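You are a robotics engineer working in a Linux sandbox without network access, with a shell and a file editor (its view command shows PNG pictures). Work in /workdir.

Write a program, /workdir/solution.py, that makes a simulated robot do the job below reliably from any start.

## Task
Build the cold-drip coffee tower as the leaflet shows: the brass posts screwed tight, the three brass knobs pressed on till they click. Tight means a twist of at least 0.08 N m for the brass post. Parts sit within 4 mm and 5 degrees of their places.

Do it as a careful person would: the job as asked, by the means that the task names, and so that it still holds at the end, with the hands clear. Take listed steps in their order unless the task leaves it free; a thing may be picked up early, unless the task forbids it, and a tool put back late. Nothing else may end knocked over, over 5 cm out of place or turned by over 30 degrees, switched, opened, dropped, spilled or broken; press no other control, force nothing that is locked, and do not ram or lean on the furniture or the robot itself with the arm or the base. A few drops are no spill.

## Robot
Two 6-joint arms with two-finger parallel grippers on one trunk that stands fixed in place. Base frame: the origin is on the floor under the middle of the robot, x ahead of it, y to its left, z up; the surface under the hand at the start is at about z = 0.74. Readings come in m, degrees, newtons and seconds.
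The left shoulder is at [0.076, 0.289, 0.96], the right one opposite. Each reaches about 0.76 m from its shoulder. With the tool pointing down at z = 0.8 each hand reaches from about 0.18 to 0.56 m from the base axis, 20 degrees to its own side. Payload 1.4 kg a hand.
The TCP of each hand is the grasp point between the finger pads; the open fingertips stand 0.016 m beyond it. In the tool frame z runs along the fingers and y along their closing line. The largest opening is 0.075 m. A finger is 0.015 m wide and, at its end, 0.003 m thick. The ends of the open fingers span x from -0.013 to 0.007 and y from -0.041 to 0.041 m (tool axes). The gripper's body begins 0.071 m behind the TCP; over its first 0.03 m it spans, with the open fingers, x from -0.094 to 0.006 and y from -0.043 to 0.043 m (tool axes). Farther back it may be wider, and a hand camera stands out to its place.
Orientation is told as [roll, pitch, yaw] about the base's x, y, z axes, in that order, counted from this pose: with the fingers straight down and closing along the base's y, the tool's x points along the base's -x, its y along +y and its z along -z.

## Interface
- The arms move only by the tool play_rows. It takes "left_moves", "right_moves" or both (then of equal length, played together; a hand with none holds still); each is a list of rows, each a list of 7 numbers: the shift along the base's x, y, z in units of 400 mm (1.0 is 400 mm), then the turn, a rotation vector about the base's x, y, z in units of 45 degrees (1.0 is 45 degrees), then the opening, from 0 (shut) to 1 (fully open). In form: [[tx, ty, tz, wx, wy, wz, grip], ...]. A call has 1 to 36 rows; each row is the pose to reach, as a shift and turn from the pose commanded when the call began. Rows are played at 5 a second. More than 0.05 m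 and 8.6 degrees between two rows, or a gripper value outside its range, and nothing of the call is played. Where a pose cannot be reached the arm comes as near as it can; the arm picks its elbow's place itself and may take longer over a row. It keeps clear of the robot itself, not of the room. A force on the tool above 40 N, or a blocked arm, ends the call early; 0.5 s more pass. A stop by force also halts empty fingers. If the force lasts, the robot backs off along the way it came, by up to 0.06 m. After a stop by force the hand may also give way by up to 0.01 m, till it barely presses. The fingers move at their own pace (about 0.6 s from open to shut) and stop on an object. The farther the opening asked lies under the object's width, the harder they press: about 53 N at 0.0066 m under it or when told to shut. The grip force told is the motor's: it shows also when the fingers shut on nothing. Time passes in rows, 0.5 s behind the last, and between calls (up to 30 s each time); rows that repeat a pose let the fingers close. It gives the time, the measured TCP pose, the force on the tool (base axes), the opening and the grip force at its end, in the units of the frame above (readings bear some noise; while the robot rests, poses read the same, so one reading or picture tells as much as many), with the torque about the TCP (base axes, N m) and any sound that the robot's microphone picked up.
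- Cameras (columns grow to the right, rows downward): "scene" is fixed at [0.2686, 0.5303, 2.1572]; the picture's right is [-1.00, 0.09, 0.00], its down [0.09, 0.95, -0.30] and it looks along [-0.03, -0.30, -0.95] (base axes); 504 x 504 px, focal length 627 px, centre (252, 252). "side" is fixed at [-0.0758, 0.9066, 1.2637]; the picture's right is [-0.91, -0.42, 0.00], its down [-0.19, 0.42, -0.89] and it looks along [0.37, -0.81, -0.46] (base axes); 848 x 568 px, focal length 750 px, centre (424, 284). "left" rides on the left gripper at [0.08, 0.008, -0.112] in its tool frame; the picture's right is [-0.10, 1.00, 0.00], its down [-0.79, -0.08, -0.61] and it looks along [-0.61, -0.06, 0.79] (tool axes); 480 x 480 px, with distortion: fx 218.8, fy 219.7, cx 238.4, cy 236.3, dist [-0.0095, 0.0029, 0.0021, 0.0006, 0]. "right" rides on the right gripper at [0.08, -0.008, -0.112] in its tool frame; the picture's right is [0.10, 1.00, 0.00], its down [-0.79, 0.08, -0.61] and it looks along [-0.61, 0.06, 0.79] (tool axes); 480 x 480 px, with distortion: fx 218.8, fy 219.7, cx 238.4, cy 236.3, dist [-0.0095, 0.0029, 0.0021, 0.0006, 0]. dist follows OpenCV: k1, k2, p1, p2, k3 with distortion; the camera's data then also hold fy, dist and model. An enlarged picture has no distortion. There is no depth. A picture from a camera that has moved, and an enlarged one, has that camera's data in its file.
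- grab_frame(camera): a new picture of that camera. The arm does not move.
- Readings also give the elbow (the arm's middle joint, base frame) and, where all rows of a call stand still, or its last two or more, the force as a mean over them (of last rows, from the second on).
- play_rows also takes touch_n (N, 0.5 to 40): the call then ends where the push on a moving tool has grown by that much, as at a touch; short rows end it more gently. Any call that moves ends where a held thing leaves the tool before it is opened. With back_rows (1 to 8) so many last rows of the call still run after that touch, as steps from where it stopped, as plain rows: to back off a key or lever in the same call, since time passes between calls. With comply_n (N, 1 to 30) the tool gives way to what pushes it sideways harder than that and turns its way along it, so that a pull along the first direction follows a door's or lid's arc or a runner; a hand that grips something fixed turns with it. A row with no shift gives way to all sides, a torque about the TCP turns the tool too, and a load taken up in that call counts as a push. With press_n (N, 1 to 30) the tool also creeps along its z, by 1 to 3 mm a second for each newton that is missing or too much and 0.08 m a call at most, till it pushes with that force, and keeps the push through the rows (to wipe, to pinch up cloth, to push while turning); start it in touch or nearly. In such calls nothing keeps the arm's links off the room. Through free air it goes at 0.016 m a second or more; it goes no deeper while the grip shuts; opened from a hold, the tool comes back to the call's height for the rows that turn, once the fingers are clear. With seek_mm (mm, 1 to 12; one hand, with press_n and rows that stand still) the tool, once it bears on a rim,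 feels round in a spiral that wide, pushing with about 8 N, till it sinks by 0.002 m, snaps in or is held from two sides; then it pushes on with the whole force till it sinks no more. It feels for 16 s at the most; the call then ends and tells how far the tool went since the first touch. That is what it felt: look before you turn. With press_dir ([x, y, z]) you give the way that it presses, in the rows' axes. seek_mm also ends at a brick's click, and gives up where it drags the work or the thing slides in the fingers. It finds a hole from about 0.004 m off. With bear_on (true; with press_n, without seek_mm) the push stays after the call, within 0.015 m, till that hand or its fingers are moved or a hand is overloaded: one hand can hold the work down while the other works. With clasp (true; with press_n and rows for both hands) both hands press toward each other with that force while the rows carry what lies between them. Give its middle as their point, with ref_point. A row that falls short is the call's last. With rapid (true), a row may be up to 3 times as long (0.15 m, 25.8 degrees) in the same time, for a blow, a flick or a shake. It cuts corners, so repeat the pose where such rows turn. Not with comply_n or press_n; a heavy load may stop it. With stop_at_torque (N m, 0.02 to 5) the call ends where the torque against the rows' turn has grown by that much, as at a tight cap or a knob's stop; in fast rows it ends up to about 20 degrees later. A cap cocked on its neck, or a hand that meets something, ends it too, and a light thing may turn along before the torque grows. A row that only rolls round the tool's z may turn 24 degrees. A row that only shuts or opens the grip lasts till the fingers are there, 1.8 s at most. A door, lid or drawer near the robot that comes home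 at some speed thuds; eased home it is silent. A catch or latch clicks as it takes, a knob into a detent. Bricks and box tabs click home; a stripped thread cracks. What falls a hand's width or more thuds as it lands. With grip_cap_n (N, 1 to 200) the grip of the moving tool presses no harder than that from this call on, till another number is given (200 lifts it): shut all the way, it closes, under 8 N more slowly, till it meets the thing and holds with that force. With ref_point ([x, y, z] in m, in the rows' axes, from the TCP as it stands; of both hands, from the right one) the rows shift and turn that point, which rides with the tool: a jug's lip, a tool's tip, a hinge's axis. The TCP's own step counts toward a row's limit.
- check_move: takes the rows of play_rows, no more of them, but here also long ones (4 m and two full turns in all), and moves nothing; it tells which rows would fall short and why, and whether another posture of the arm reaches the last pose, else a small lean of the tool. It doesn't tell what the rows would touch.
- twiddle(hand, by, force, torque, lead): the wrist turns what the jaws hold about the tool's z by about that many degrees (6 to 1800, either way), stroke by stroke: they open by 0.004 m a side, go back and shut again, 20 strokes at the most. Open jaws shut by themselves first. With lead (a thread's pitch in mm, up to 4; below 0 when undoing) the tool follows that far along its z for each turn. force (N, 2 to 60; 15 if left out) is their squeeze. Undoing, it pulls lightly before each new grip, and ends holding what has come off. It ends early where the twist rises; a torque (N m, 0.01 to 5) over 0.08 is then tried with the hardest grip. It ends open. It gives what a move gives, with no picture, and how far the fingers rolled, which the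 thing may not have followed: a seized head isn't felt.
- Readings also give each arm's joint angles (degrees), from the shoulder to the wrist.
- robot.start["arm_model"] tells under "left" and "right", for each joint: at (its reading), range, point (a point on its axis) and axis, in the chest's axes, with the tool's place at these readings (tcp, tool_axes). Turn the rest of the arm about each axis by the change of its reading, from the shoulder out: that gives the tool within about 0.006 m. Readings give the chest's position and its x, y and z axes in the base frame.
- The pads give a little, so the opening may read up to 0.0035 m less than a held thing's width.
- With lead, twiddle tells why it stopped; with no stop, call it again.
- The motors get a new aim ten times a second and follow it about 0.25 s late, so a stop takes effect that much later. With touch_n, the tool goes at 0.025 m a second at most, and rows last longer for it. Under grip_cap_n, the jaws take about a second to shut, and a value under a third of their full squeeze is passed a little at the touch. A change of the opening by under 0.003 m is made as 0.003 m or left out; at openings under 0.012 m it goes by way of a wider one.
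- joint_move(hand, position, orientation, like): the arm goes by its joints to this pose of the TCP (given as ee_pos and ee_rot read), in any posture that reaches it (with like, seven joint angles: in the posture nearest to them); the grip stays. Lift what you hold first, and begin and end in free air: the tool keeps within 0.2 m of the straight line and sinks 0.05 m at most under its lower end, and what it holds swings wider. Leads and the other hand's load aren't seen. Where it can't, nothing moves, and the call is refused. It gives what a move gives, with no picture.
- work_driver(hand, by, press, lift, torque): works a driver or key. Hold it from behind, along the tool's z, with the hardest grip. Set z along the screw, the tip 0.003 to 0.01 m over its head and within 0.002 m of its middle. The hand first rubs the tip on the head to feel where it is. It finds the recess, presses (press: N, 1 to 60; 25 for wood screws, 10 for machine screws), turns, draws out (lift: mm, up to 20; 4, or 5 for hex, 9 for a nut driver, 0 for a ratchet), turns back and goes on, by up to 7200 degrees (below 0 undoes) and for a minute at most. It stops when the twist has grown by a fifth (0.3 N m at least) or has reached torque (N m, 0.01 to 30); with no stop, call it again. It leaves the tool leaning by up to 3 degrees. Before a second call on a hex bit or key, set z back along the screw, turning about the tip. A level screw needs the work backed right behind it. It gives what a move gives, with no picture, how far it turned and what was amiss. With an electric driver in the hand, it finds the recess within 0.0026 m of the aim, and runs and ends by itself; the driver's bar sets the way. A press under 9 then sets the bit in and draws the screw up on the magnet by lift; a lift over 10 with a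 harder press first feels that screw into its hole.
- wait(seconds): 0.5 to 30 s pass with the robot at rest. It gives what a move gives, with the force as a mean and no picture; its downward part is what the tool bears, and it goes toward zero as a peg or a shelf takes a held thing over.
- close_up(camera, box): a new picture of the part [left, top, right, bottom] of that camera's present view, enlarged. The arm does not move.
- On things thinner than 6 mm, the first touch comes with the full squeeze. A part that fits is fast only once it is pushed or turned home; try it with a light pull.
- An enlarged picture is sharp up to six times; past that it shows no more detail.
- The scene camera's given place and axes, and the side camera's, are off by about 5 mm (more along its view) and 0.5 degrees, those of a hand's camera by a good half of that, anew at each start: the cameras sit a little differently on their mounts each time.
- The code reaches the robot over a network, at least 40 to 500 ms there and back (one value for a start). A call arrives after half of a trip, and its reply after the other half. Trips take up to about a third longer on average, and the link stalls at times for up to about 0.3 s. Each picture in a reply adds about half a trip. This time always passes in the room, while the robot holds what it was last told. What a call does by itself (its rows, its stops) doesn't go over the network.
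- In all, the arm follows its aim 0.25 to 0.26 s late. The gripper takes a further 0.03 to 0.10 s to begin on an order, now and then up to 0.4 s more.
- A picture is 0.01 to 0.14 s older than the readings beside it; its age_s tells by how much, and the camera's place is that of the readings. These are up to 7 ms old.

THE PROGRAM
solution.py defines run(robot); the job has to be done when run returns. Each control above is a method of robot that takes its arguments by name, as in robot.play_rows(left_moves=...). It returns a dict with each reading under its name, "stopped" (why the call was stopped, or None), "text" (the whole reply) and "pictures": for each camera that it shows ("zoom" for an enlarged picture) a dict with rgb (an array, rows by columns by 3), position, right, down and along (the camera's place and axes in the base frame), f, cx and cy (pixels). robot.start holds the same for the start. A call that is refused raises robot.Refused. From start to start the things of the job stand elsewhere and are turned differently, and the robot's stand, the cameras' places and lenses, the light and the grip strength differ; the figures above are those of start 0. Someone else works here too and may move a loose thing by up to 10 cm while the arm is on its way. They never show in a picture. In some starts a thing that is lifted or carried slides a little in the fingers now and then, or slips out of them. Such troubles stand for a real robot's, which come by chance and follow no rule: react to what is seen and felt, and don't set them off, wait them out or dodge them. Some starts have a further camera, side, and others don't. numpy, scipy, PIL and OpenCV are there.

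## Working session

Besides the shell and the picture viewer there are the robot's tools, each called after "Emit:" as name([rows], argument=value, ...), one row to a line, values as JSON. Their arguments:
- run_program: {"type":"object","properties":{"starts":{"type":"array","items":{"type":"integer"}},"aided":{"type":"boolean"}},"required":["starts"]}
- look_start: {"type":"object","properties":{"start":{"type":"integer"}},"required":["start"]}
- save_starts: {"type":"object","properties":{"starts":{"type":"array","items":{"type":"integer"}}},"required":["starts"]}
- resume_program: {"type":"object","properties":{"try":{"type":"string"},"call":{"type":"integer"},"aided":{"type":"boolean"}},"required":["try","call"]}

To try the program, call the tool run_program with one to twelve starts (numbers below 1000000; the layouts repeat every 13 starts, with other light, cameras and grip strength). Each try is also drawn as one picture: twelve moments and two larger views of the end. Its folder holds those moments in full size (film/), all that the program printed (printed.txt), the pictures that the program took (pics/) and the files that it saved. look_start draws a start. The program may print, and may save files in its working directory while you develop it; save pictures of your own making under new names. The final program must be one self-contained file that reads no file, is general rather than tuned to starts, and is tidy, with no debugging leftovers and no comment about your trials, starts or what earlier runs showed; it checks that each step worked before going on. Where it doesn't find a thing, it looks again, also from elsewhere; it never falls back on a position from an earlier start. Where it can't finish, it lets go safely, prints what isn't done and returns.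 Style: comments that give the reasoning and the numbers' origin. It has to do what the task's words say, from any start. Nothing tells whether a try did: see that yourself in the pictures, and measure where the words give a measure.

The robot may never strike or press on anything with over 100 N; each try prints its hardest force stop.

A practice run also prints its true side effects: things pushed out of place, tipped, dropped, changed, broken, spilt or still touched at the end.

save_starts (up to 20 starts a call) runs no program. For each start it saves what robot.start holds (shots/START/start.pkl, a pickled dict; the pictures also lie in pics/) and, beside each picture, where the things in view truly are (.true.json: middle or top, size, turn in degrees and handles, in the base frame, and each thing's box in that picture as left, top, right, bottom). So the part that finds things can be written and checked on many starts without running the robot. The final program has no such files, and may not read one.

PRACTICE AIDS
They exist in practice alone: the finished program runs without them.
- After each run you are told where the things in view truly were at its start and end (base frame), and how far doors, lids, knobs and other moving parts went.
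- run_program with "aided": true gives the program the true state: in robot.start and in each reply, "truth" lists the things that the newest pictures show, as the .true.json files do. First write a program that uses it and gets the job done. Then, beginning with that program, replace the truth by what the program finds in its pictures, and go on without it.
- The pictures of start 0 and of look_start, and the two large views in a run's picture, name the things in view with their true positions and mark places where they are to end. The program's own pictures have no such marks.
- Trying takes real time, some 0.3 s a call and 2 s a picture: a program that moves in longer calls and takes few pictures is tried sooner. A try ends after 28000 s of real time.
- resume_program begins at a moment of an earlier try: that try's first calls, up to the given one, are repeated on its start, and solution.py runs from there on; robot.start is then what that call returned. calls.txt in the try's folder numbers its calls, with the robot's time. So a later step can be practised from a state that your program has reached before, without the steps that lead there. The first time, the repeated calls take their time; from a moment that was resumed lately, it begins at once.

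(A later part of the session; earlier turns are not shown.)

```bash
cd /workdir; cat src/a_geom.py src/b_shapes.py
```

```text
from copy import copy
from itertools import combinations, product

import cv2
import numpy as np
from numpy.linalg import inv, norm
from scipy.linalg import block_diag
from scipy.optimize import least_squares
from scipy.spatial import ConvexHull
from scipy.spatial.transform import Rotation

MM = 0.001
DEG = np.pi / 180
UP = np.array([0.0, 0.0, 1.0])
DOWN = np.diag([-1.0, 1.0, -1.0])  # tool axes at roll = pitch = yaw = 0
YAWS, CORNER_TURNS = DEG * np.arange(0, 360, 10), DEG * np.arange(0, 360, 120)
TABLE = 0.74  # given; the hands' calibration absorbs what is left over


class Trouble(Exception):
    """A step did not work out."""


class Lost(Trouble):
    """A part is not where it should be."""


class TowerLost(Lost):
    """The tower is not where it should be."""


# --------------------------------------------------------------------- poses
# Poses are 4 x 4 matrices; most helpers also take whole arrays of them.

def rot(vector):
    vector = np.asarray(vector, float)
    if vector.ndim == 1:
        return cv2.Rodrigues(vector)[0]
    return Rotation.from_rotvec(np.nan_to_num(vector).reshape(-1, 3)).as_matrix().reshape(*vector.shape, 3)


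def rotvec(matrix):
    return Rotation.from_matrix(matrix).as_rotvec()


def pose(position=(0, 0, 0), rotation=np.eye(3)):
    T = np.zeros(np.broadcast_shapes(np.shape(position)[:-1], rotation.shape[:-2]) + (4, 4))
    T[..., :3, :3], T[..., :3, 3], T[..., 3, 3] = rotation, position, 1
    return T


def upright(position=(0, 0, 0), yaw=0.0):
    return pose(position, rot(np.multiply.outer(yaw, UP)))


def apply(T, points):
    points = np.asarray(points, float)
    return points @ T[..., :3, :3].swapaxes(-1, -2) + (T[..., :3, 3] if points.ndim == 1 else T[..., None, :3, 3])


def nudge(d):
    """The pose for a shift d[:3] and a turn d[3:]."""
    return pose(d[..., :3], rot(d[..., 3:]))


def offset(A, B):
    """Shift and turn from A to B in A's axes: B = A @ nudge(offset(A, B))."""
    D = inv(A) @ B
    return np.r_[D[:3, 3], rotvec(D[:3, :3])]


def raised(T, dz):
    return pose(np.multiply.outer(dz, UP)) @ T


def turned(T, centre, yaw):
    """T turned about the plumb line through `centre`."""
    return upright(centre, yaw) @ pose(-centre) @ T


def yaw_of(T):
    return np.arctan2(T[1, 0] - T[0, 1], T[0, 0] + T[1, 1])


def lean_of(T):
    return np.arccos(np.clip(T[..., 2, 2], -1, 1))


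def tumbled(T):
    return lean_of(T) > 45 * DEG


def levelled(T, z=None):
    return upright((T[0, 3], T[1, 3], T[2, 3] if z is None else z), yaw_of(T))


def wrap(angle, period=2 * np.pi):
    return (angle + period / 2) % period - period / 2


def heading(yaw):
    return np.stack([np.cos(yaw), np.sin(yaw), 0 * yaw], -1)


def tool_pose(position, yaw, tilt):
    """Fingers pointing down and, by `tilt`, toward `yaw`; they close level."""
    return upright(position, yaw) @ pose(rotation=rot(np.multiply.outer(tilt, (0, -1, 0))) @ DOWN)


def unit(v):
    return v / (norm(v, axis=-1, keepdims=True) + 1e-12)


def apart(A, B):
    """Level distance between two poses."""
    return norm(A[:2, 3] - B[:2, 3])


def cross(a, b):
    return a[..., [1, 2, 0]] * b[..., [2, 0, 1]] - a[..., [2, 0, 1]] * b[..., [1, 2, 0]]

# -------------------------------------------------------------------- shapes
# All sizes are in mm and were measured on enlarged pictures of the kit.  A
# shape's origin is the middle of its underside.

CORNERS = 60 * MM * np.array([heading(a * DEG) for a in (0, 120, 240)])
BASE_TOP, BRASS_BODY, BLACK_BODY, SHELF = 18 * MM, 90 * MM, 72 * MM, 10 * MM
RACK_TOP = 14 * MM


def circle(r, z, count):
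    """Points of a level circle and their tangents."""
    a = (np.arange(count) + 0.5) * 2 * np.pi / count
    c, s = np.cos(a), np.sin(a)
    return np.c_[r * c, r * s, np.full(count, z)], np.c_[-s, c, 0 * a]


def segment(a, b, count):
    t = (np.arange(count)[:, None] + 0.5) / count
    return a + (b - a) * t, np.tile(unit(b - a), (count, 1))


def triangle(r):
    """Outline and outward normals of a plate whose corners have radius r."""
    points, normals = [], []
    for k in range(3):
        arc = np.array([heading((120 * k + a) * DEG) for a in np.linspace(-55, 55, 12)])
        side = np.tile(heading((120 * k + 60) * DEG), (30, 1))
        points += [CORNERS[k] + r * arc, segment(CORNERS[k], CORNERS[(k + 1) % 3], 30)[0] + r * side]
        normals += [arc, side]
    return np.vstack(points), np.vstack(normals)


def solid(points):
    """The bounding planes of a convex body."""
    return np.unique(ConvexHull(points).equations.round(7), axis=0)


class Shape:
    """The edges a thing shows in a picture and the solids that hide edges."""

    def __init__(self):
        self.lines, self.walls, self.plates, self.solids, self.glass = [], [], [], [], []

    def rim(self, r, z, weight=1.0, at=(0, 0, 0)):
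        points, tangents = circle(r * MM, z * MM, int(np.clip(3 * r, 16, 72)))
        self.lines.append((points + at, tangents, weight))
        return self

    def wall(self, r0, z0, r1, z1, weight=1.0, at=(0, 0, 0), opaque=True):
        """A cylinder or cone; its outline depends on where it is seen from."""
        r0, z0, r1, z1 = MM * np.array([r0, z0, r1, z1])
        if weight:
            self.walls.append((np.array(at, float), r0, z0, r1, z1, weight))
        body = solid(np.vstack([circle(r0, z0, 16)[0], circle(r1, z1, 16)[0]]) + at)
        (self.solids if opaque else self.glass).append(body)
        return self

    def plate(self, r, thickness, bevel, foot):
        """A triangular plate; `foot` weighs its lower edge, which a shadow may blur."""
        points, normals = triangle((r - bevel) * MM)
        low, high = bevel * MM, (thickness - bevel) * MM
        self.plates.append((points, normals, low, high, bevel * MM, foot))
        core = triangle((r - bevel / 2) * MM)[0][::3]
        self.solids.append(solid(np.vstack([core + low / 2 * UP, core + (high + low / 2) * UP])))
        return self

    def add(self, other, at):
        """Take in another shape, shifted to `at`."""
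        self.lines += [(p + at, d, w) for p, d, w in other.lines]
        self.walls += [(w[0] + at, *w[1:]) for w in other.walls]
        self.plates += [(p[0] + at, *p[1:]) for p in other.plates]
        self.solids += [np.c_[s[:, :3], s[:, 3] - s[:, :3] @ at] for s in other.solids]
        return self

    def edges(self, eye):
        """Points, tangents and weights of all edges as seen from `eye`."""
        found = [(p, d, np.full(len(p), w)) for p, d, w in self.lines]
        for at, r0, z0, r1, z1, weight in self.walls:
            e = eye - at
            cos = (r0 + (r1 - r0) / (z1 - z0) * (e[2] - z0)) / (np.hypot(e[0], e[1]) + 1e-9)
            for sign in (-1, 1) if abs(cos) < 0.98 else ():
                out = heading(np.arctan2(e[1], e[0]) + sign * np.arccos(cos))
                p, d = segment(at + r0 * out + z0 * UP, at + r1 * out + z1 * UP,
                               max(2, int((z1 - z0) / (2 * MM) + 0.25)))
                found.append((p, d, np.full(len(p), weight)))
        for points, normals, low, high, bevel, foot in self.plates:
            tangents = np.c_[-normals[:, 1], normals[:, 0], normals[:, 2]]
            for z, sign, weight in ((high, 1, 1.0), (low, -1, foot)):
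                sight = eye - points - z * UP
                out, up = unit(np.c_[(sight * normals).sum(1), sight[:, 2]]).T
                grazing = normals * abs(up)[:, None] + sign * abs(out)[:, None] * UP
                keep = sign * out * up < 0
                found.append(((points + z * UP + bevel * grazing)[keep], tangents[keep],
                              np.full(keep.sum(), weight)))
        return [np.concatenate(column) for column in zip(*found)]


def base_shape(studs=(0, 1, 2)):
    shape = Shape().plate(21.85, 18, 2, foot=0.05).rim(33.57, 22.95).rim(30, 22.95)
    for k in studs:
        shape.wall(2.95, 19, 2.95, 27, 2, at=CORNERS[k]).rim(1.9, 29, 0.3, at=CORNERS[k])
    return shape


def shelf_shape(hole):
    shape = Shape().plate(15, 10, 0.1, foot=0.3).rim(hole, 10)
    for corner in CORNERS:
        shape.rim(3.55, 10, at=corner)
    return shape


def post_shape(body, pin):
    return (Shape().wall(7.41, 0, 7.41, body).rim(7.46, 0).rim(7.5, body)
            .wall(2.96, body, 2.96, body + pin - 2).wall(2.96, body + pin - 2, 1.7, body + pin)
            .rim(1.7, body + pin, 0.3))


def knob_shape():
    return (Shape().rim(8.95, 0).wall(8.88, 0, 8.88, 13.7).wall(8.88, 13.7, 7.5, 17.1).wall(7.5, 17.1, 4, 19.6)
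            .rim(7.5, 17.1, 0.5).rim(4, 19.6, 0.5))


def carafe_shape():
    shape = Shape().wall(29, 2, 29, 46, 0.7, opaque=False).rim(28.5, 0.5, 0.3)
    return shape.wall(26.8, 50.3, 22.5, 63.3, 1.5).rim(26.8, 50.3).rim(22.5, 63.3).rim(22.9, 69, 0.5)


def cup_shape():
    shape = Shape().wall(28, 18, 28, 48, opaque=False).rim(28, 48).rim(26, 48, 0.5)
    shape.wall(25.6, 20, 25.6, 36, 0.5).rim(25.6, 36).rim(28, 18, 0.5)
    return shape.wall(22, 2, 22, 18, 0.5).rim(21, 0, 0.3)


def screen_shape():
    shape = Shape().wall(23.6, 0, 23.6, 2, 0).rim(23.6, 2).wall(4, 2, 4, 11, 0.5)
    return shape.wall(6.5, 11, 6.5, 20.5).rim(6.2, 20.7, 0.5).rim(6.5, 11, 0.5)


def tank_shape():
    shape = Shape().wall(29, 18, 29, 78, opaque=False).rim(29, 78).rim(27, 78, 0.5)
    return shape.rim(29, 18, 0.5).wall(17.2, 3, 17.2, 18, 0.5).rim(17.2, 3, 0.3)


def lid_shape():
    shape = Shape().wall(29, 7, 29, 11.6).rim(29, 7, 0.5).rim(28.7, 11.9).wall(24, 0, 26, 7, 0.3)
    return shape.rim(24, 0, 0.2).wall(6, 12, 6, 20, 0).wall(9, 20, 9, 29.3, 0.5).rim(8.7, 29.7, 0.5)


class Kind:
    """A kind of part: its shape, the cylinder round it, the colour that level rings (r, z) on it
    show, the leans at which it may rest when it has tumbled, and the colour it then has, if another."""

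    def __init__(self, name, shape, radius, height, colour, rings, count=1, leans=(), flank=None):
        self.name, self.shape, self.count, self.colour = name, shape, count, colour
        self.radius, self.height, self.leans = radius * MM, height * MM, DEG * np.array(leans)
        self.centre = pose(self.height / 2 * UP)
        self.hull = np.vstack([np.zeros(3), *(line[0] for line in shape.lines)])
        self.probes = np.vstack([circle(r * MM, z * MM, 16 // len(rings))[0] for r, z in rings])
        self.floor = TABLE + RACK_TOP * ("post" in name)  # what it stands on at the start
        self.plate = bool(shape.plates)
        self.period = 120 * DEG * self.plate  # the turn after which it looks the same
        self.bulk = Shape().wall(radius, 0, radius, height, 0) if shape.glass else shape
        self.side = side = copy(self)
        if flank:  # one cannot see through a vessel from the side
            side.colour, side.probes = flank, circle(self.radius / 2, self.height / 2, 16)[0]
            side.shape = copy(shape)
            side.shape.solids = shape.solids + shape.glass

    def look(self, T):
        """The kind as it shows at T."""
        return self.side if tumbled(T) else self

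    def resting(self, lean):
        """Its pose with its centre over the origin, its axis leaning toward x and its lowest point at 0."""
        T = pose(rotation=rot((0, lean, 0))) @ inv(self.centre)
        return raised(T, -apply(T, self.hull)[:, 2].min())

    def tumbles(self, yaws):
        """The poses other than upright in which it may rest, turned by these yaws."""
        return [upright(yaw=yaw) @ self.resting(lean)
                for lean in self.leans for yaw in (yaws if lean < np.pi else yaws[:1])]

    def extent(self, T):
        """How far it reaches from its centre, about, as seen from above."""
        return max(self.radius, self.height / 2 * np.sin(lean_of(T)))


# Colours as logarithms against the table's: brightness, red over green and
# green over blue; each with its spread under different lights.
DARK_WOOD, PALE_WOOD = ((-0.6, 0.08, -0.02), (0.3, 0.09, 0.18)), ((0.13, -0.04, 0), (0.2, 0.06, 0.1))
BRASS, BLACK = ((-0.45, 0.15, 1.3), (0.5, 0.15, 0.55)), ((-1.5, 0, 0.1), (0.55, 0.2, 0.35))
COFFEE, LEATHER = ((-1.03, 0.11, 0), (0.25, 0.1, 0.18)), ((-0.35, 0.05, 0.14), (0.22, 0.12, 0.2))
STEEL, BLUE = ((0.1, -0.22, -0.3), (0.45, 0.08, 0.12)), ((-0.49, -0.46, -0.36), (0.35, 0.18, 0.22))
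GLASS, DEEP_BLUE = ((-0.1, -0.21, -0.24), (0.45, 0.08, 0.09)), ((-0.45, -0.6, -0.47), (0.35, 0.2, 0.18))
BARE = (0, 0, 0), (0.4, 0.07, 0.12)

# The plainest to tell come first; what they cover is not searched again.
KIT = {kind.name: kind for kind in (
    Kind("base", base_shape(), 82, 29, DARK_WOOD, [(40, 18), (20, 18)]),
    Kind("dark shelf", shelf_shape(23), 75, 10, DARK_WOOD, [(36, 10)]),
    Kind("pale shelf", shelf_shape(18), 75, 10, PALE_WOOD, [(32, 10)]),
    Kind("tank", tank_shape(), 29, 78, BLUE, [(18, 35), (18, 60)], 1, (52, 90, 180), DEEP_BLUE),
    Kind("cup", cup_shape(), 28, 48, COFFEE, [(13, 36)], 1, (68, 90, 180), GLASS),
    Kind("lid", lid_shape(), 29, 30, DARK_WOOD, [(19, 12)], 1, (138,)),
    Kind("screen", screen_shape(), 24, 21, STEEL, [(16, 2)], 1, (132,)),
    Kind("brass post", post_shape(89.9, 22), 7.5, 112, BRASS, [(3, z) for z in (15, 38, 60, 82)], 3, (90,)),
    Kind("black post", post_shape(71.9, 18), 7.5, 90, BLACK, [(3, z) for z in (12, 30, 48, 65)], 3, (90,)),
    Kind("carafe", carafe_shape(), 29, 69, LEATHER, [(24.5, 56)], 1, (90, 180), GLASS),
    Kind("knob", knob_shape(), 9, 20, BRASS, [(4, 7), (4, 13)], 3, (90,)))}

# A finger in tool axes, as its camera shows it: at each z, the x of the pad's
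# far edge and the finger's thickness.  The near edge runs at x = 6.2.
FINGER = MM * np.array([(14.2, -5.75, 2.3), (6.2, -13.5, 4.0), (-6.8, -22.9, 6.0),
                        (-18.8, -30.3, 9.8), (-30.8, -38.0, 15.1), (-48.0, -58.0, 24.0), (-60.0, -94.0, 31.0)])


def finger_shape(width):
    shape = Shape()
    z, far, thick = FINGER[:-1].T
    for side in (-1, 1):
        inner = np.c_[far, np.full(len(z), side * width / 2), z]
        outer = np.c_[np.full(len(z), 6.2 * MM), side * (width / 2 + thick), z]
        tip = np.array([(4.5 * MM, side * (width / 2 + y * MM), 17.2 * MM) for y in (0.5, 2.5)])
        for line in (inner, outer):
            shape.lines += [(*segment(a, b, 5), 1.0) for a, b in zip(line[:4], line[1:5])]
        shape.lines.append((*segment(*tip, 3), 3.0))
        across = np.array([0, 1, 0])
        shape.solids.append(solid(np.vstack([tip, inner, outer, inner + (outer - inner) * across,
                                             outer + (inner - outer) * across])))
    body = [(x, y, z) for x in (-0.094, 0.008) for y in (-0.07, 0.07) for z in (-0.2, -0.052)]
    shape.solids.append(solid(np.array(body)))
    return shape
```

```bash
cd /workdir; cat src/c_vision.py
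```

```text
# -------------------------------------------------------------------- vision

def hidden(points, eye, solids, margin):
    """Which points lie behind one of the solids, grown by `margin`."""
    covered = np.zeros(len(points), bool)
    for planes in solids:
        height = points @ planes[:, :3].T + planes[:, 3] - margin
        rate = (eye - points) @ planes[:, :3].T
        t = -height / np.where(abs(rate) < 1e-12, 1e-12, rate)
        covered |= np.where(rate < 0, t, 0).max(1) < np.where(rate >= 0, t, 1).min(1)
    return covered


def sectors(normals):
    return np.rint(np.arctan2(normals[:, 1], normals[:, 0]) * 8 / np.pi).astype(int) % 8


class Fit:
    """A shape's pose in camera axes, the share of its edges (0 to 1) that the picture
    bears out, how firmly the picture fixes the pose, and the leeway that is left."""

    def __init__(self, T, leeway, score=0.0, information=np.zeros((6, 6))):
        self.T, self.score, self.information = T, score, information
        self.leeway = np.linalg.cholesky(inv(information + inv(leeway @ leeway.T)))


class View:
    """A picture, with the means to lay a shape's edges over it."""

    def __init__(self, picture):
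        self.rgb = cv2.GaussianBlur(picture["rgb"], (0, 0), 0.8)
        self.size = np.array(self.rgb.shape[1::-1])
        self.focal = np.array([picture["f"], picture.get("fy", picture["f"])])
        self.centre = np.array([picture["cx"], picture["cy"]]) - 0.5  # to array indices
        self.distortion = picture.get("dist")
        axes = np.c_[picture["right"], picture["down"], picture["along"]]
        self.told = pose(picture["position"], Rotation.from_matrix(axes).as_matrix())
        self.pose = self.told
        self.cover = []  # (shape, its pose in camera axes) of what stands in the way
        self.known_strengths = {}

    def pixels(self, points):
        u = points[..., :2] / np.maximum(points[..., 2:], 1e-3)
        if self.distortion is not None:
            k1, k2, p1, p2 = self.distortion[:4]
            x, y = u[..., 0], u[..., 1]
            r2 = np.minimum(x * x + y * y, 4)
            u = u * (1 + k1 * r2 + k2 * r2 * r2)[..., None] + np.stack(
                [2 * p1 * x * y + p2 * (r2 + 2 * x * x), p1 * (r2 + 2 * y * y) + 2 * p2 * x * y], -1)
        return u * self.focal + self.centre

    def contains(self, u):
        return ((u > 3) & (u < self.size - 4)).all(-1)

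    def colours(self, u):
        u = u.astype(np.float32)
        return np.float32(cv2.remap(self.rgb, u[..., 0], u[..., 1], cv2.INTER_LINEAR, borderMode=cv2.BORDER_REPLICATE))

    def uncovered(self, points, cover=()):
        """Which points (camera axes) are in the picture and in plain sight."""
        free = self.contains(self.pixels(points)) & (points[:, 2] > 0.02)
        for shape, T in [*self.cover, *cover]:
            free &= ~hidden(apply(inv(T), points), inv(T)[:3, 3], shape.solids, 0.8 * MM)
        return free

    def edges(self, shape, T, cover=()):
        """The visible edge points, their weights, pixels and image normals."""
        eye = inv(T)[:3, 3]
        points, tangents, weights = shape.edges(eye)
        keep = self.uncovered(apply(T, points), cover) & ~hidden(points, eye, shape.solids, -0.3 * MM)
        points, tangents = points[keep], tangents[keep]
        u = self.pixels(apply(T, points))
        along = unit(self.pixels(apply(T, points + 1e-4 * tangents)) - u)
        return points, weights[keep], u, along[:, ::-1] * (-1, 1)

    def nearest_edges(self, u, normals, span):
        """Per point, the strongest near colour step along its normal: (pixels off, strength)."""
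        reach = int(min(2 * span.max(), 40)) + 3
        steps = np.arange(-reach, reach + 1)
        line = u[:, None] + steps[None, :, None] * normals[:, None]
        along = (normals[:, ::-1] * (1, -1))[:, None]
        colour = sum(self.colours(line + k * along) for k in (-2, 0, 2)) / 3
        change = colour[:, 2:] - colour[:, :-2]
        grey = change.mean(-1, keepdims=True)
        # Hue counts double: shadows change only the brightness.
        size = np.sqrt(grey[..., 0] ** 2 + 4 * ((change - grey) ** 2).mean(-1))
        before, here, after = size[:, :-2], size[:, 1:-1], size[:, 2:]
        contrast = here / (colour[:, 2:-2].mean(-1) + 40)
        strength = np.where((here >= before) & (here > after), contrast / (contrast + 0.08), 0)
        place = steps[2:-2] + np.clip(0.5 * (before - after) / np.minimum(before - 2 * here + after, -1e-6),
                                      -0.5, 0.5)
        best = np.arange(len(u)), (strength * np.exp(-0.5 * (place / span[:, None]) ** 2)).argmax(1)
        return place[best], strength[best]

    def refine(self, shape, T, leeway, cover=(), spans=(3, 2, 1, 0.6, 0.4), prior=None):
        """Draw the shape onto the picture's edges, searching `spans` mm round by
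        round.  The columns of `leeway` are its likely departures from `prior`."""
        prior = T if prior is None else prior
        # Blur and shading make things look a fraction of a pixel stouter or thinner.  This
        # swell is a seventh unknown; else a thin post would seem millimetres nearer or farther.
        doubt = 0.04 * MM + 0.25 * abs(T[2, 3]) / self.focal[0]
        stiffness, swell = block_diag(inv(leeway @ leeway.T), doubt ** -2), 0.0
        for span in spans:
            points, weights, u, normals = self.edges(shape, T, cover)
            if len(points) < 12:
                return Fit(T, leeway)
            outward = unit(points * (1, 1, 0))

            def across(T, swell):
                """How far each edge point lies along its normal."""
                return ((self.pixels(apply(T, points + swell * outward)) - u) * normals).sum(1)
            scale = self.focal[0] * MM / apply(T, points)[:, 2]  # pixels per mm
            span = np.maximum(span * scale, 1.5)
            place, strength = self.nearest_edges(u, normals, span)
            slope = np.stack([across(T @ nudge(d[:6]), d[6]) for d in 1e-5 * np.eye(7)], 1) / 1e-5
            # An edge is good to 0.15 mm and 0.4 pixels; four neighbours count as one.
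            trust = weights * strength ** 2 / (4 * ((0.15 * scale) ** 2 + 0.4 ** 2))
            for _ in range(4):
                error = place - across(T, swell)
                w = trust / (1 + (2 * error / span) ** 2) ** 2
                information = slope.T @ (slope * w[:, None])
                step = np.linalg.solve(information + stiffness,
                                       slope.T @ (w * error) - stiffness @ np.r_[offset(prior, T), swell])
                T, swell = T @ nudge(step[:6]), np.clip(swell + step[6], -0.4 * MM, 0.4 * MM)
        shared = information[:6, 6]
        information = information[:6, :6] - np.outer(shared, shared) / (information + stiffness)[6, 6]
        support = strength * np.exp(-0.5 * (error / np.maximum(0.3 * scale, 1)) ** 2)
        return Fit(T, leeway, np.average(support, weights=weights), information)

    def strengths(self, stride):
        """Per sector of direction, how much of an edge (0 to 1) each pixel is."""
        if stride not in self.known_strengths:
            image = cv2.GaussianBlur(np.log(self.rgb + np.float32(30)), (0, 0), 0.6 * stride)
            image = 2 * image - image.mean(-1, keepdims=True)
            dx, dy = (cv2.Sobel(image, -1, *order) * stride / 8 for order in ((1, 0), (0, 1)))
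            angles = np.arange(8, dtype=np.float32)[:, None, None] * np.float32(np.pi / 8)
            xx, xy, yy = ((a * b).mean(-1) for a, b in ((dx, dx), (dx, dy), (dy, dy)))
            size = np.sqrt(abs(xx * np.cos(angles) ** 2 + xy * np.sin(2 * angles) + yy * np.sin(angles) ** 2))
            across = np.maximum(size - np.roll(size, 4, axis=0), 0)
            self.known_strengths[stride] = across / (across + 0.03)
        return self.known_strengths[stride]

    def sweep(self, shape, T, reach, cover=(), count=1):
        """Slide the shape's edges over the picture by up to `reach` m.  Gives,
        for the best matches, the turn of the camera that brings it there."""
        points, weights, u, normals = self.edges(shape, T, cover)
        if len(points) < 12:
            return []
        middle = apply(T, points).mean(0)
        scale = self.focal[0] / middle[2]
        stride = max(1, int(0.6 * MM * scale))
        reach = int(reach * scale / stride + 1) * stride
        sector = sectors(normals)
        votes = np.zeros((2 * reach // stride + 1,) * 2, np.float32)
        for k, strength in enumerate(self.strengths(stride)):
            strength = np.pad(strength, reach)
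            for (x, y), w in zip(np.rint(u[sector == k]).astype(int), weights[sector == k]):
                votes += w * strength[y:y + 2 * reach + 1:stride, x:x + 2 * reach + 1:stride]
        turns = []
        for _ in range(count):
            y, x = np.unravel_index(votes.argmax(), votes.shape)
            cv2.circle(votes, (int(x), int(y)), max(2, int(2 * MM * scale / stride)), 0, -1)
            ray = middle / middle[2]
            moved = ray + np.r_[(np.array([x, y]) * stride - reach) / self.focal, 0]
            turns.append(pose(rotation=rot(np.cross(unit(ray), unit(moved)))))
        return turns

    def find(self, shape, T, reach, leeway, cover=(), count=3):
        """The best fit within about `reach` m, across the line of sight, of T.  Where
        several look much alike, the one that strains the leeway least wins."""
        starts, points = [T], self.edges(shape, T, cover)[0]
        for turn in self.sweep(shape, T, reach, cover, count):
            # Of all ways to get there, take the likeliest under the leeway.
            middle = points.mean(0)
            u = self.pixels(apply(T, middle))
            slope = np.stack([self.pixels(apply(T @ nudge(d), middle)) - u for d in 1e-5 * leeway.T], 1)
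            step = np.linalg.pinv(slope / 1e-5) @ (self.pixels(apply(turn @ T, middle)) - u)
            starts.append(T @ nudge(leeway @ step))
        fits = [self.refine(shape, start, leeway, cover, prior=T) for start in starts]
        return max(fits, key=lambda fit: fit.score - 0.008 * norm(inv(leeway) @ offset(T, fit.T)) ** 2)


def frame(view, points):
    """The square of the view round points in camera axes; enlarging is sharp up to six times."""
    u = np.clip(view.pixels(points), 0, view.size)
    half = np.clip(np.ptp(u, axis=0).max() / 2, view.size.min() / 12, view.size.min() / 2)
    middle = np.clip((u.min(0) + u.max(0)) / 2, half, view.size - half)
    return np.r_[middle - half, middle + half].astype(int).tolist()
```

```bash
cd /workdir; cat src/c_vsurvey.py
```

```text
# -------------------------------------------------------------------- search

PATCH, STEP = 0.16, 2 * MM  # the table is searched patch by patch, in such steps
PATCHES = np.array([(x, y, TABLE) for x in 0.22 + PATCH * np.arange(4) for y in PATCH * np.arange(-3.5, 4)])


def tints(rgb, reference=(0, 0, 0)):
    """Brightness, red over green and green over blue, as logarithms."""
    r, g, b = np.moveaxis(np.log(rgb + np.float32(10)), -1, 0)
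    return np.stack([g, r - g, g - b], -1) - np.float32(reference)


def likeness(tint, colour):
    middle, spread = np.float32(colour)
    return np.exp(-0.5 * (((tint - middle) / spread) ** 2).sum(-1))


def table_tint(views):
    """The usual tint of wood in the middle of the table."""
    grid = np.mgrid[0.25:0.55:0.01, -0.35:0.35:0.01, TABLE:1].reshape(3, -1).T
    samples = []
    for view in views:
        points = apply(inv(view.pose), grid)
        samples.append(tints(view.colours(view.pixels(points)[None])[0])[view.uncovered(points)])
    samples = np.vstack(samples)
    wood = samples[(samples[:, 1] > 0.05) & (samples[:, 2] > 0.08)]
    return np.median(wood, axis=0) if len(wood) else np.zeros(3)


def surroundings(kind, T):
    """Points of the table round a part."""
    x, y, _ = (T @ kind.centre)[:3, 3]
    return circle(kind.extent(T) + 15 * MM, TABLE if tumbled(T) else T[2, 3], 16)[0] + (x, y, 0)


def leeway_of(kind, reach, height=2 * MM, lean=0.25 * DEG, turn=3 * DEG, T=np.eye(4)):
    """How far a part may be from T, where it is expected; a turn counts only if it shows."""
    spreads = [reach, reach, height, lean, lean, turn if kind.period or abs(T[2, 2]) < 0.9 else 1e-4]
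    return block_diag(T[:3, :3].T, T[:3, :3].T) * spreads


def hints(view, kind, T, match, bare):
    """Likely places (vote, pose) of a kind in the patch round T.  Each edge and
    colour probe maps the patch into the picture by a homography."""
    count = int(PATCH / STEP) + 5
    world = inv(view.pose)
    lens = np.r_[np.c_[np.diag(view.focal), view.centre], [UP]]
    corner = -STEP * (count // 2) * np.array([1, 1, 0])

    def seen(image, point):
        H = lens @ np.c_[STEP * world[:3, :2], apply(world, corner + point)]
        return cv2.warpPerspective(image, H, (count, count), flags=cv2.INTER_LINEAR | cv2.WARP_INVERSE_MAP)

    colour, around = (np.mean([seen(image, p) for p in probes], axis=0)
                      for image, probes in ((match, apply(T, kind.probes)), (bare, surroundings(kind, T))))
    votes = colour * np.minimum(around / 0.3, 1)
    if votes.max() < 0.03:
        return []
    shape, eye = kind.shape, apply(inv(T), view.pose[:3, 3])
    points, tangents, weights = shape.edges(eye)
    # Of a plate only the round middle counts here: its turn is not known yet.
    keep = ~hidden(points, eye, shape.solids, -0.3 * MM) & (np.hypot(*points.T[:2]) < 36 * MM)
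    keep = np.flatnonzero(keep)[::1 + keep.sum() // 70]
    u, ahead = (view.pixels(apply(world @ T, (points + step * tangents)[keep])) for step in (0, 1e-4))
    strengths = view.strengths(max(2, round(1.5 * MM * view.focal[0] / norm(view.pose[:3, 3] - T[:3, 3]))))
    edge = sum(w * seen(strengths[k], p) for p, w, k in
               zip(apply(T, points[keep]), weights[keep], sectors((ahead - u)[:, ::-1] * (-1, 1))))
    votes = (votes * edge / weights[keep].sum()).astype(np.float32)
    rows, columns = np.nonzero((votes == cv2.dilate(votes, np.ones((13, 13)))) & (votes > 0.03))
    return [(votes[r, c], pose(corner + STEP * np.array([c, r, 0])) @ T) for r, c in zip(rows, columns)]


def examine(view, kind, T, table):
    """Fit a kind at a hint: (merit, true pose)."""
    turns = np.arange(0, kind.period + DEG, 6 * DEG)
    leeway = leeway_of(kind, 4 * MM, turn=5 * DEG, T=T)
    starts = [inv(view.pose) @ T @ upright(yaw=turn) for turn in turns]
    rough = max((view.refine(kind.shape, S, leeway, spans=(3,)) for S in starts), key=lambda fit: fit.score)
    fit = view.refine(kind.shape, rough.T, leeway)
    found = view.pose @ fit.T
    own, round_it = (tints(view.colours(view.pixels(apply(inv(view.pose), probes))[None])[0], table)
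                     for probes in (apply(found, kind.probes), surroundings(kind, T)))
    usual = 0.25 if kind.colour is LEATHER else 0.55  # half of the carafe's collar is seen through glass
    colour, around = likeness(own, kind.colour).mean() / usual, likeness(round_it, BARE).mean() / 0.3
    rest = pose(rotation=T[:3, :3])
    return fit.score * min(colour, 1) * min(around, 1), levelled(found @ inv(rest), T[2, 3]) @ rest


def vacant(view, kind, T, taken):
    """Whether a part at T would be clear of those `taken` (kind, pose), on the table and in the picture."""
    share, gap = (0.6, 0) if tumbled(T) else (0.7, 0.012)  # a part that rolls comes to rest against another
    if any(apart(T @ kind.centre, at @ other.centre) < share * (kind.radius + other.radius) + gap for other, at in taken):
        return False
    cover = [(other.bulk, inv(view.pose) @ at) for other, at in taken]
    return view.uncovered(apply(inv(view.pose) @ T, kind.look(T).probes), cover).mean() > 0.4


def choose(trials, wanted, taken, least):
    """The best trials that do not contradict each other, as (kind, pose)."""
    found = []
    for merit, T, kind, view in sorted(trials, key=lambda trial: -trial[0]):
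        lacking = wanted[kind] - sum(other is kind for other, _ in found)
        if merit > least and lacking and vacant(view, kind, T, taken + found):
            found.append((kind, T))
    return found


def near(kind, A, B):
    """Whether two poses are much the same."""
    return apart(A @ kind.centre, B @ kind.centre) < 0.015 and A[:3, 2] @ B[:3, 2] > 0.9


def detect(sights, wanted, taken, stands, fallen=()):
    """Try the wanted kinds {kind: how many} in one camera's sights (enlarged picture, its
    patches), those `fallen` also in all other poses.  Gives trials: (merit, pose, kind, picture)."""
    table, trials = table_tint([view for view, _ in sights]), []
    places = {(kind, down): [] for down in (False, True) for kind in wanted if kind in fallen or not down}
    for view, patches in sights:
        tint = tints(view.rgb, table)
        bare = likeness(tint, BARE)
        for (kind, down), found in places.items():
            look = kind.side if down else kind
            match = likeness(tint, look.colour)
            for patch, rest in product(patches, kind.tumbles(YAWS) if down else [pose((kind.floor - TABLE) * UP)]):
                found += [(vote, T, view) for vote, T in hints(view, look, pose(patch) @ rest, match, bare)
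                          if stands[cell(apply(T, kind.hull))].max() < TABLE + 0.06]  # the leaflets show parts, too
        view.known_strengths.clear()  # they take much memory
    for (kind, down), found in places.items():
        sure, best = taken + choose(trials, wanted, taken, 0.58), []
        for _, T, view in sorted(found, key=lambda place: -place[0])[:600 if down else 80]:
            if len(best) == (16 if down else 2 + 3 * wanted[kind]):
                break
            if sum(near(kind, T, other) for other, _ in best) < 3 and vacant(view, kind, T, sure):
                best.append((T, view))
        trials += [(*examine(view, kind.look(T), T, table), kind, view) for T, view in best]
    return trials


def weigh(cameras, wanted, taken, stands, fallen, vain):
    """All cameras' trials.  A place gains by what other cameras saw there, and loses by
    each `vain` visit to it.  The hands, which see more nearly, count more than the scene camera."""
    lists = [[(merit * (1 if view.cover else 0.8), T, kind, view)
              for merit, T, kind, view in detect(sights, wanted, taken, stands, fallen)] for sights in cameras if sights]

    def there(kind, T, entries):
        return [entry for entry in entries if entry[2] is kind and near(kind, entry[1], T)]
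    return [((merit + 0.4 * sum(max([t[0] for t in there(kind, T, others)], default=0)
                                for others in lists if others is not own)) * 0.6 ** len(there(kind, T, vain)),
             T, kind, view) for own in lists for merit, T, kind, view in own]
```

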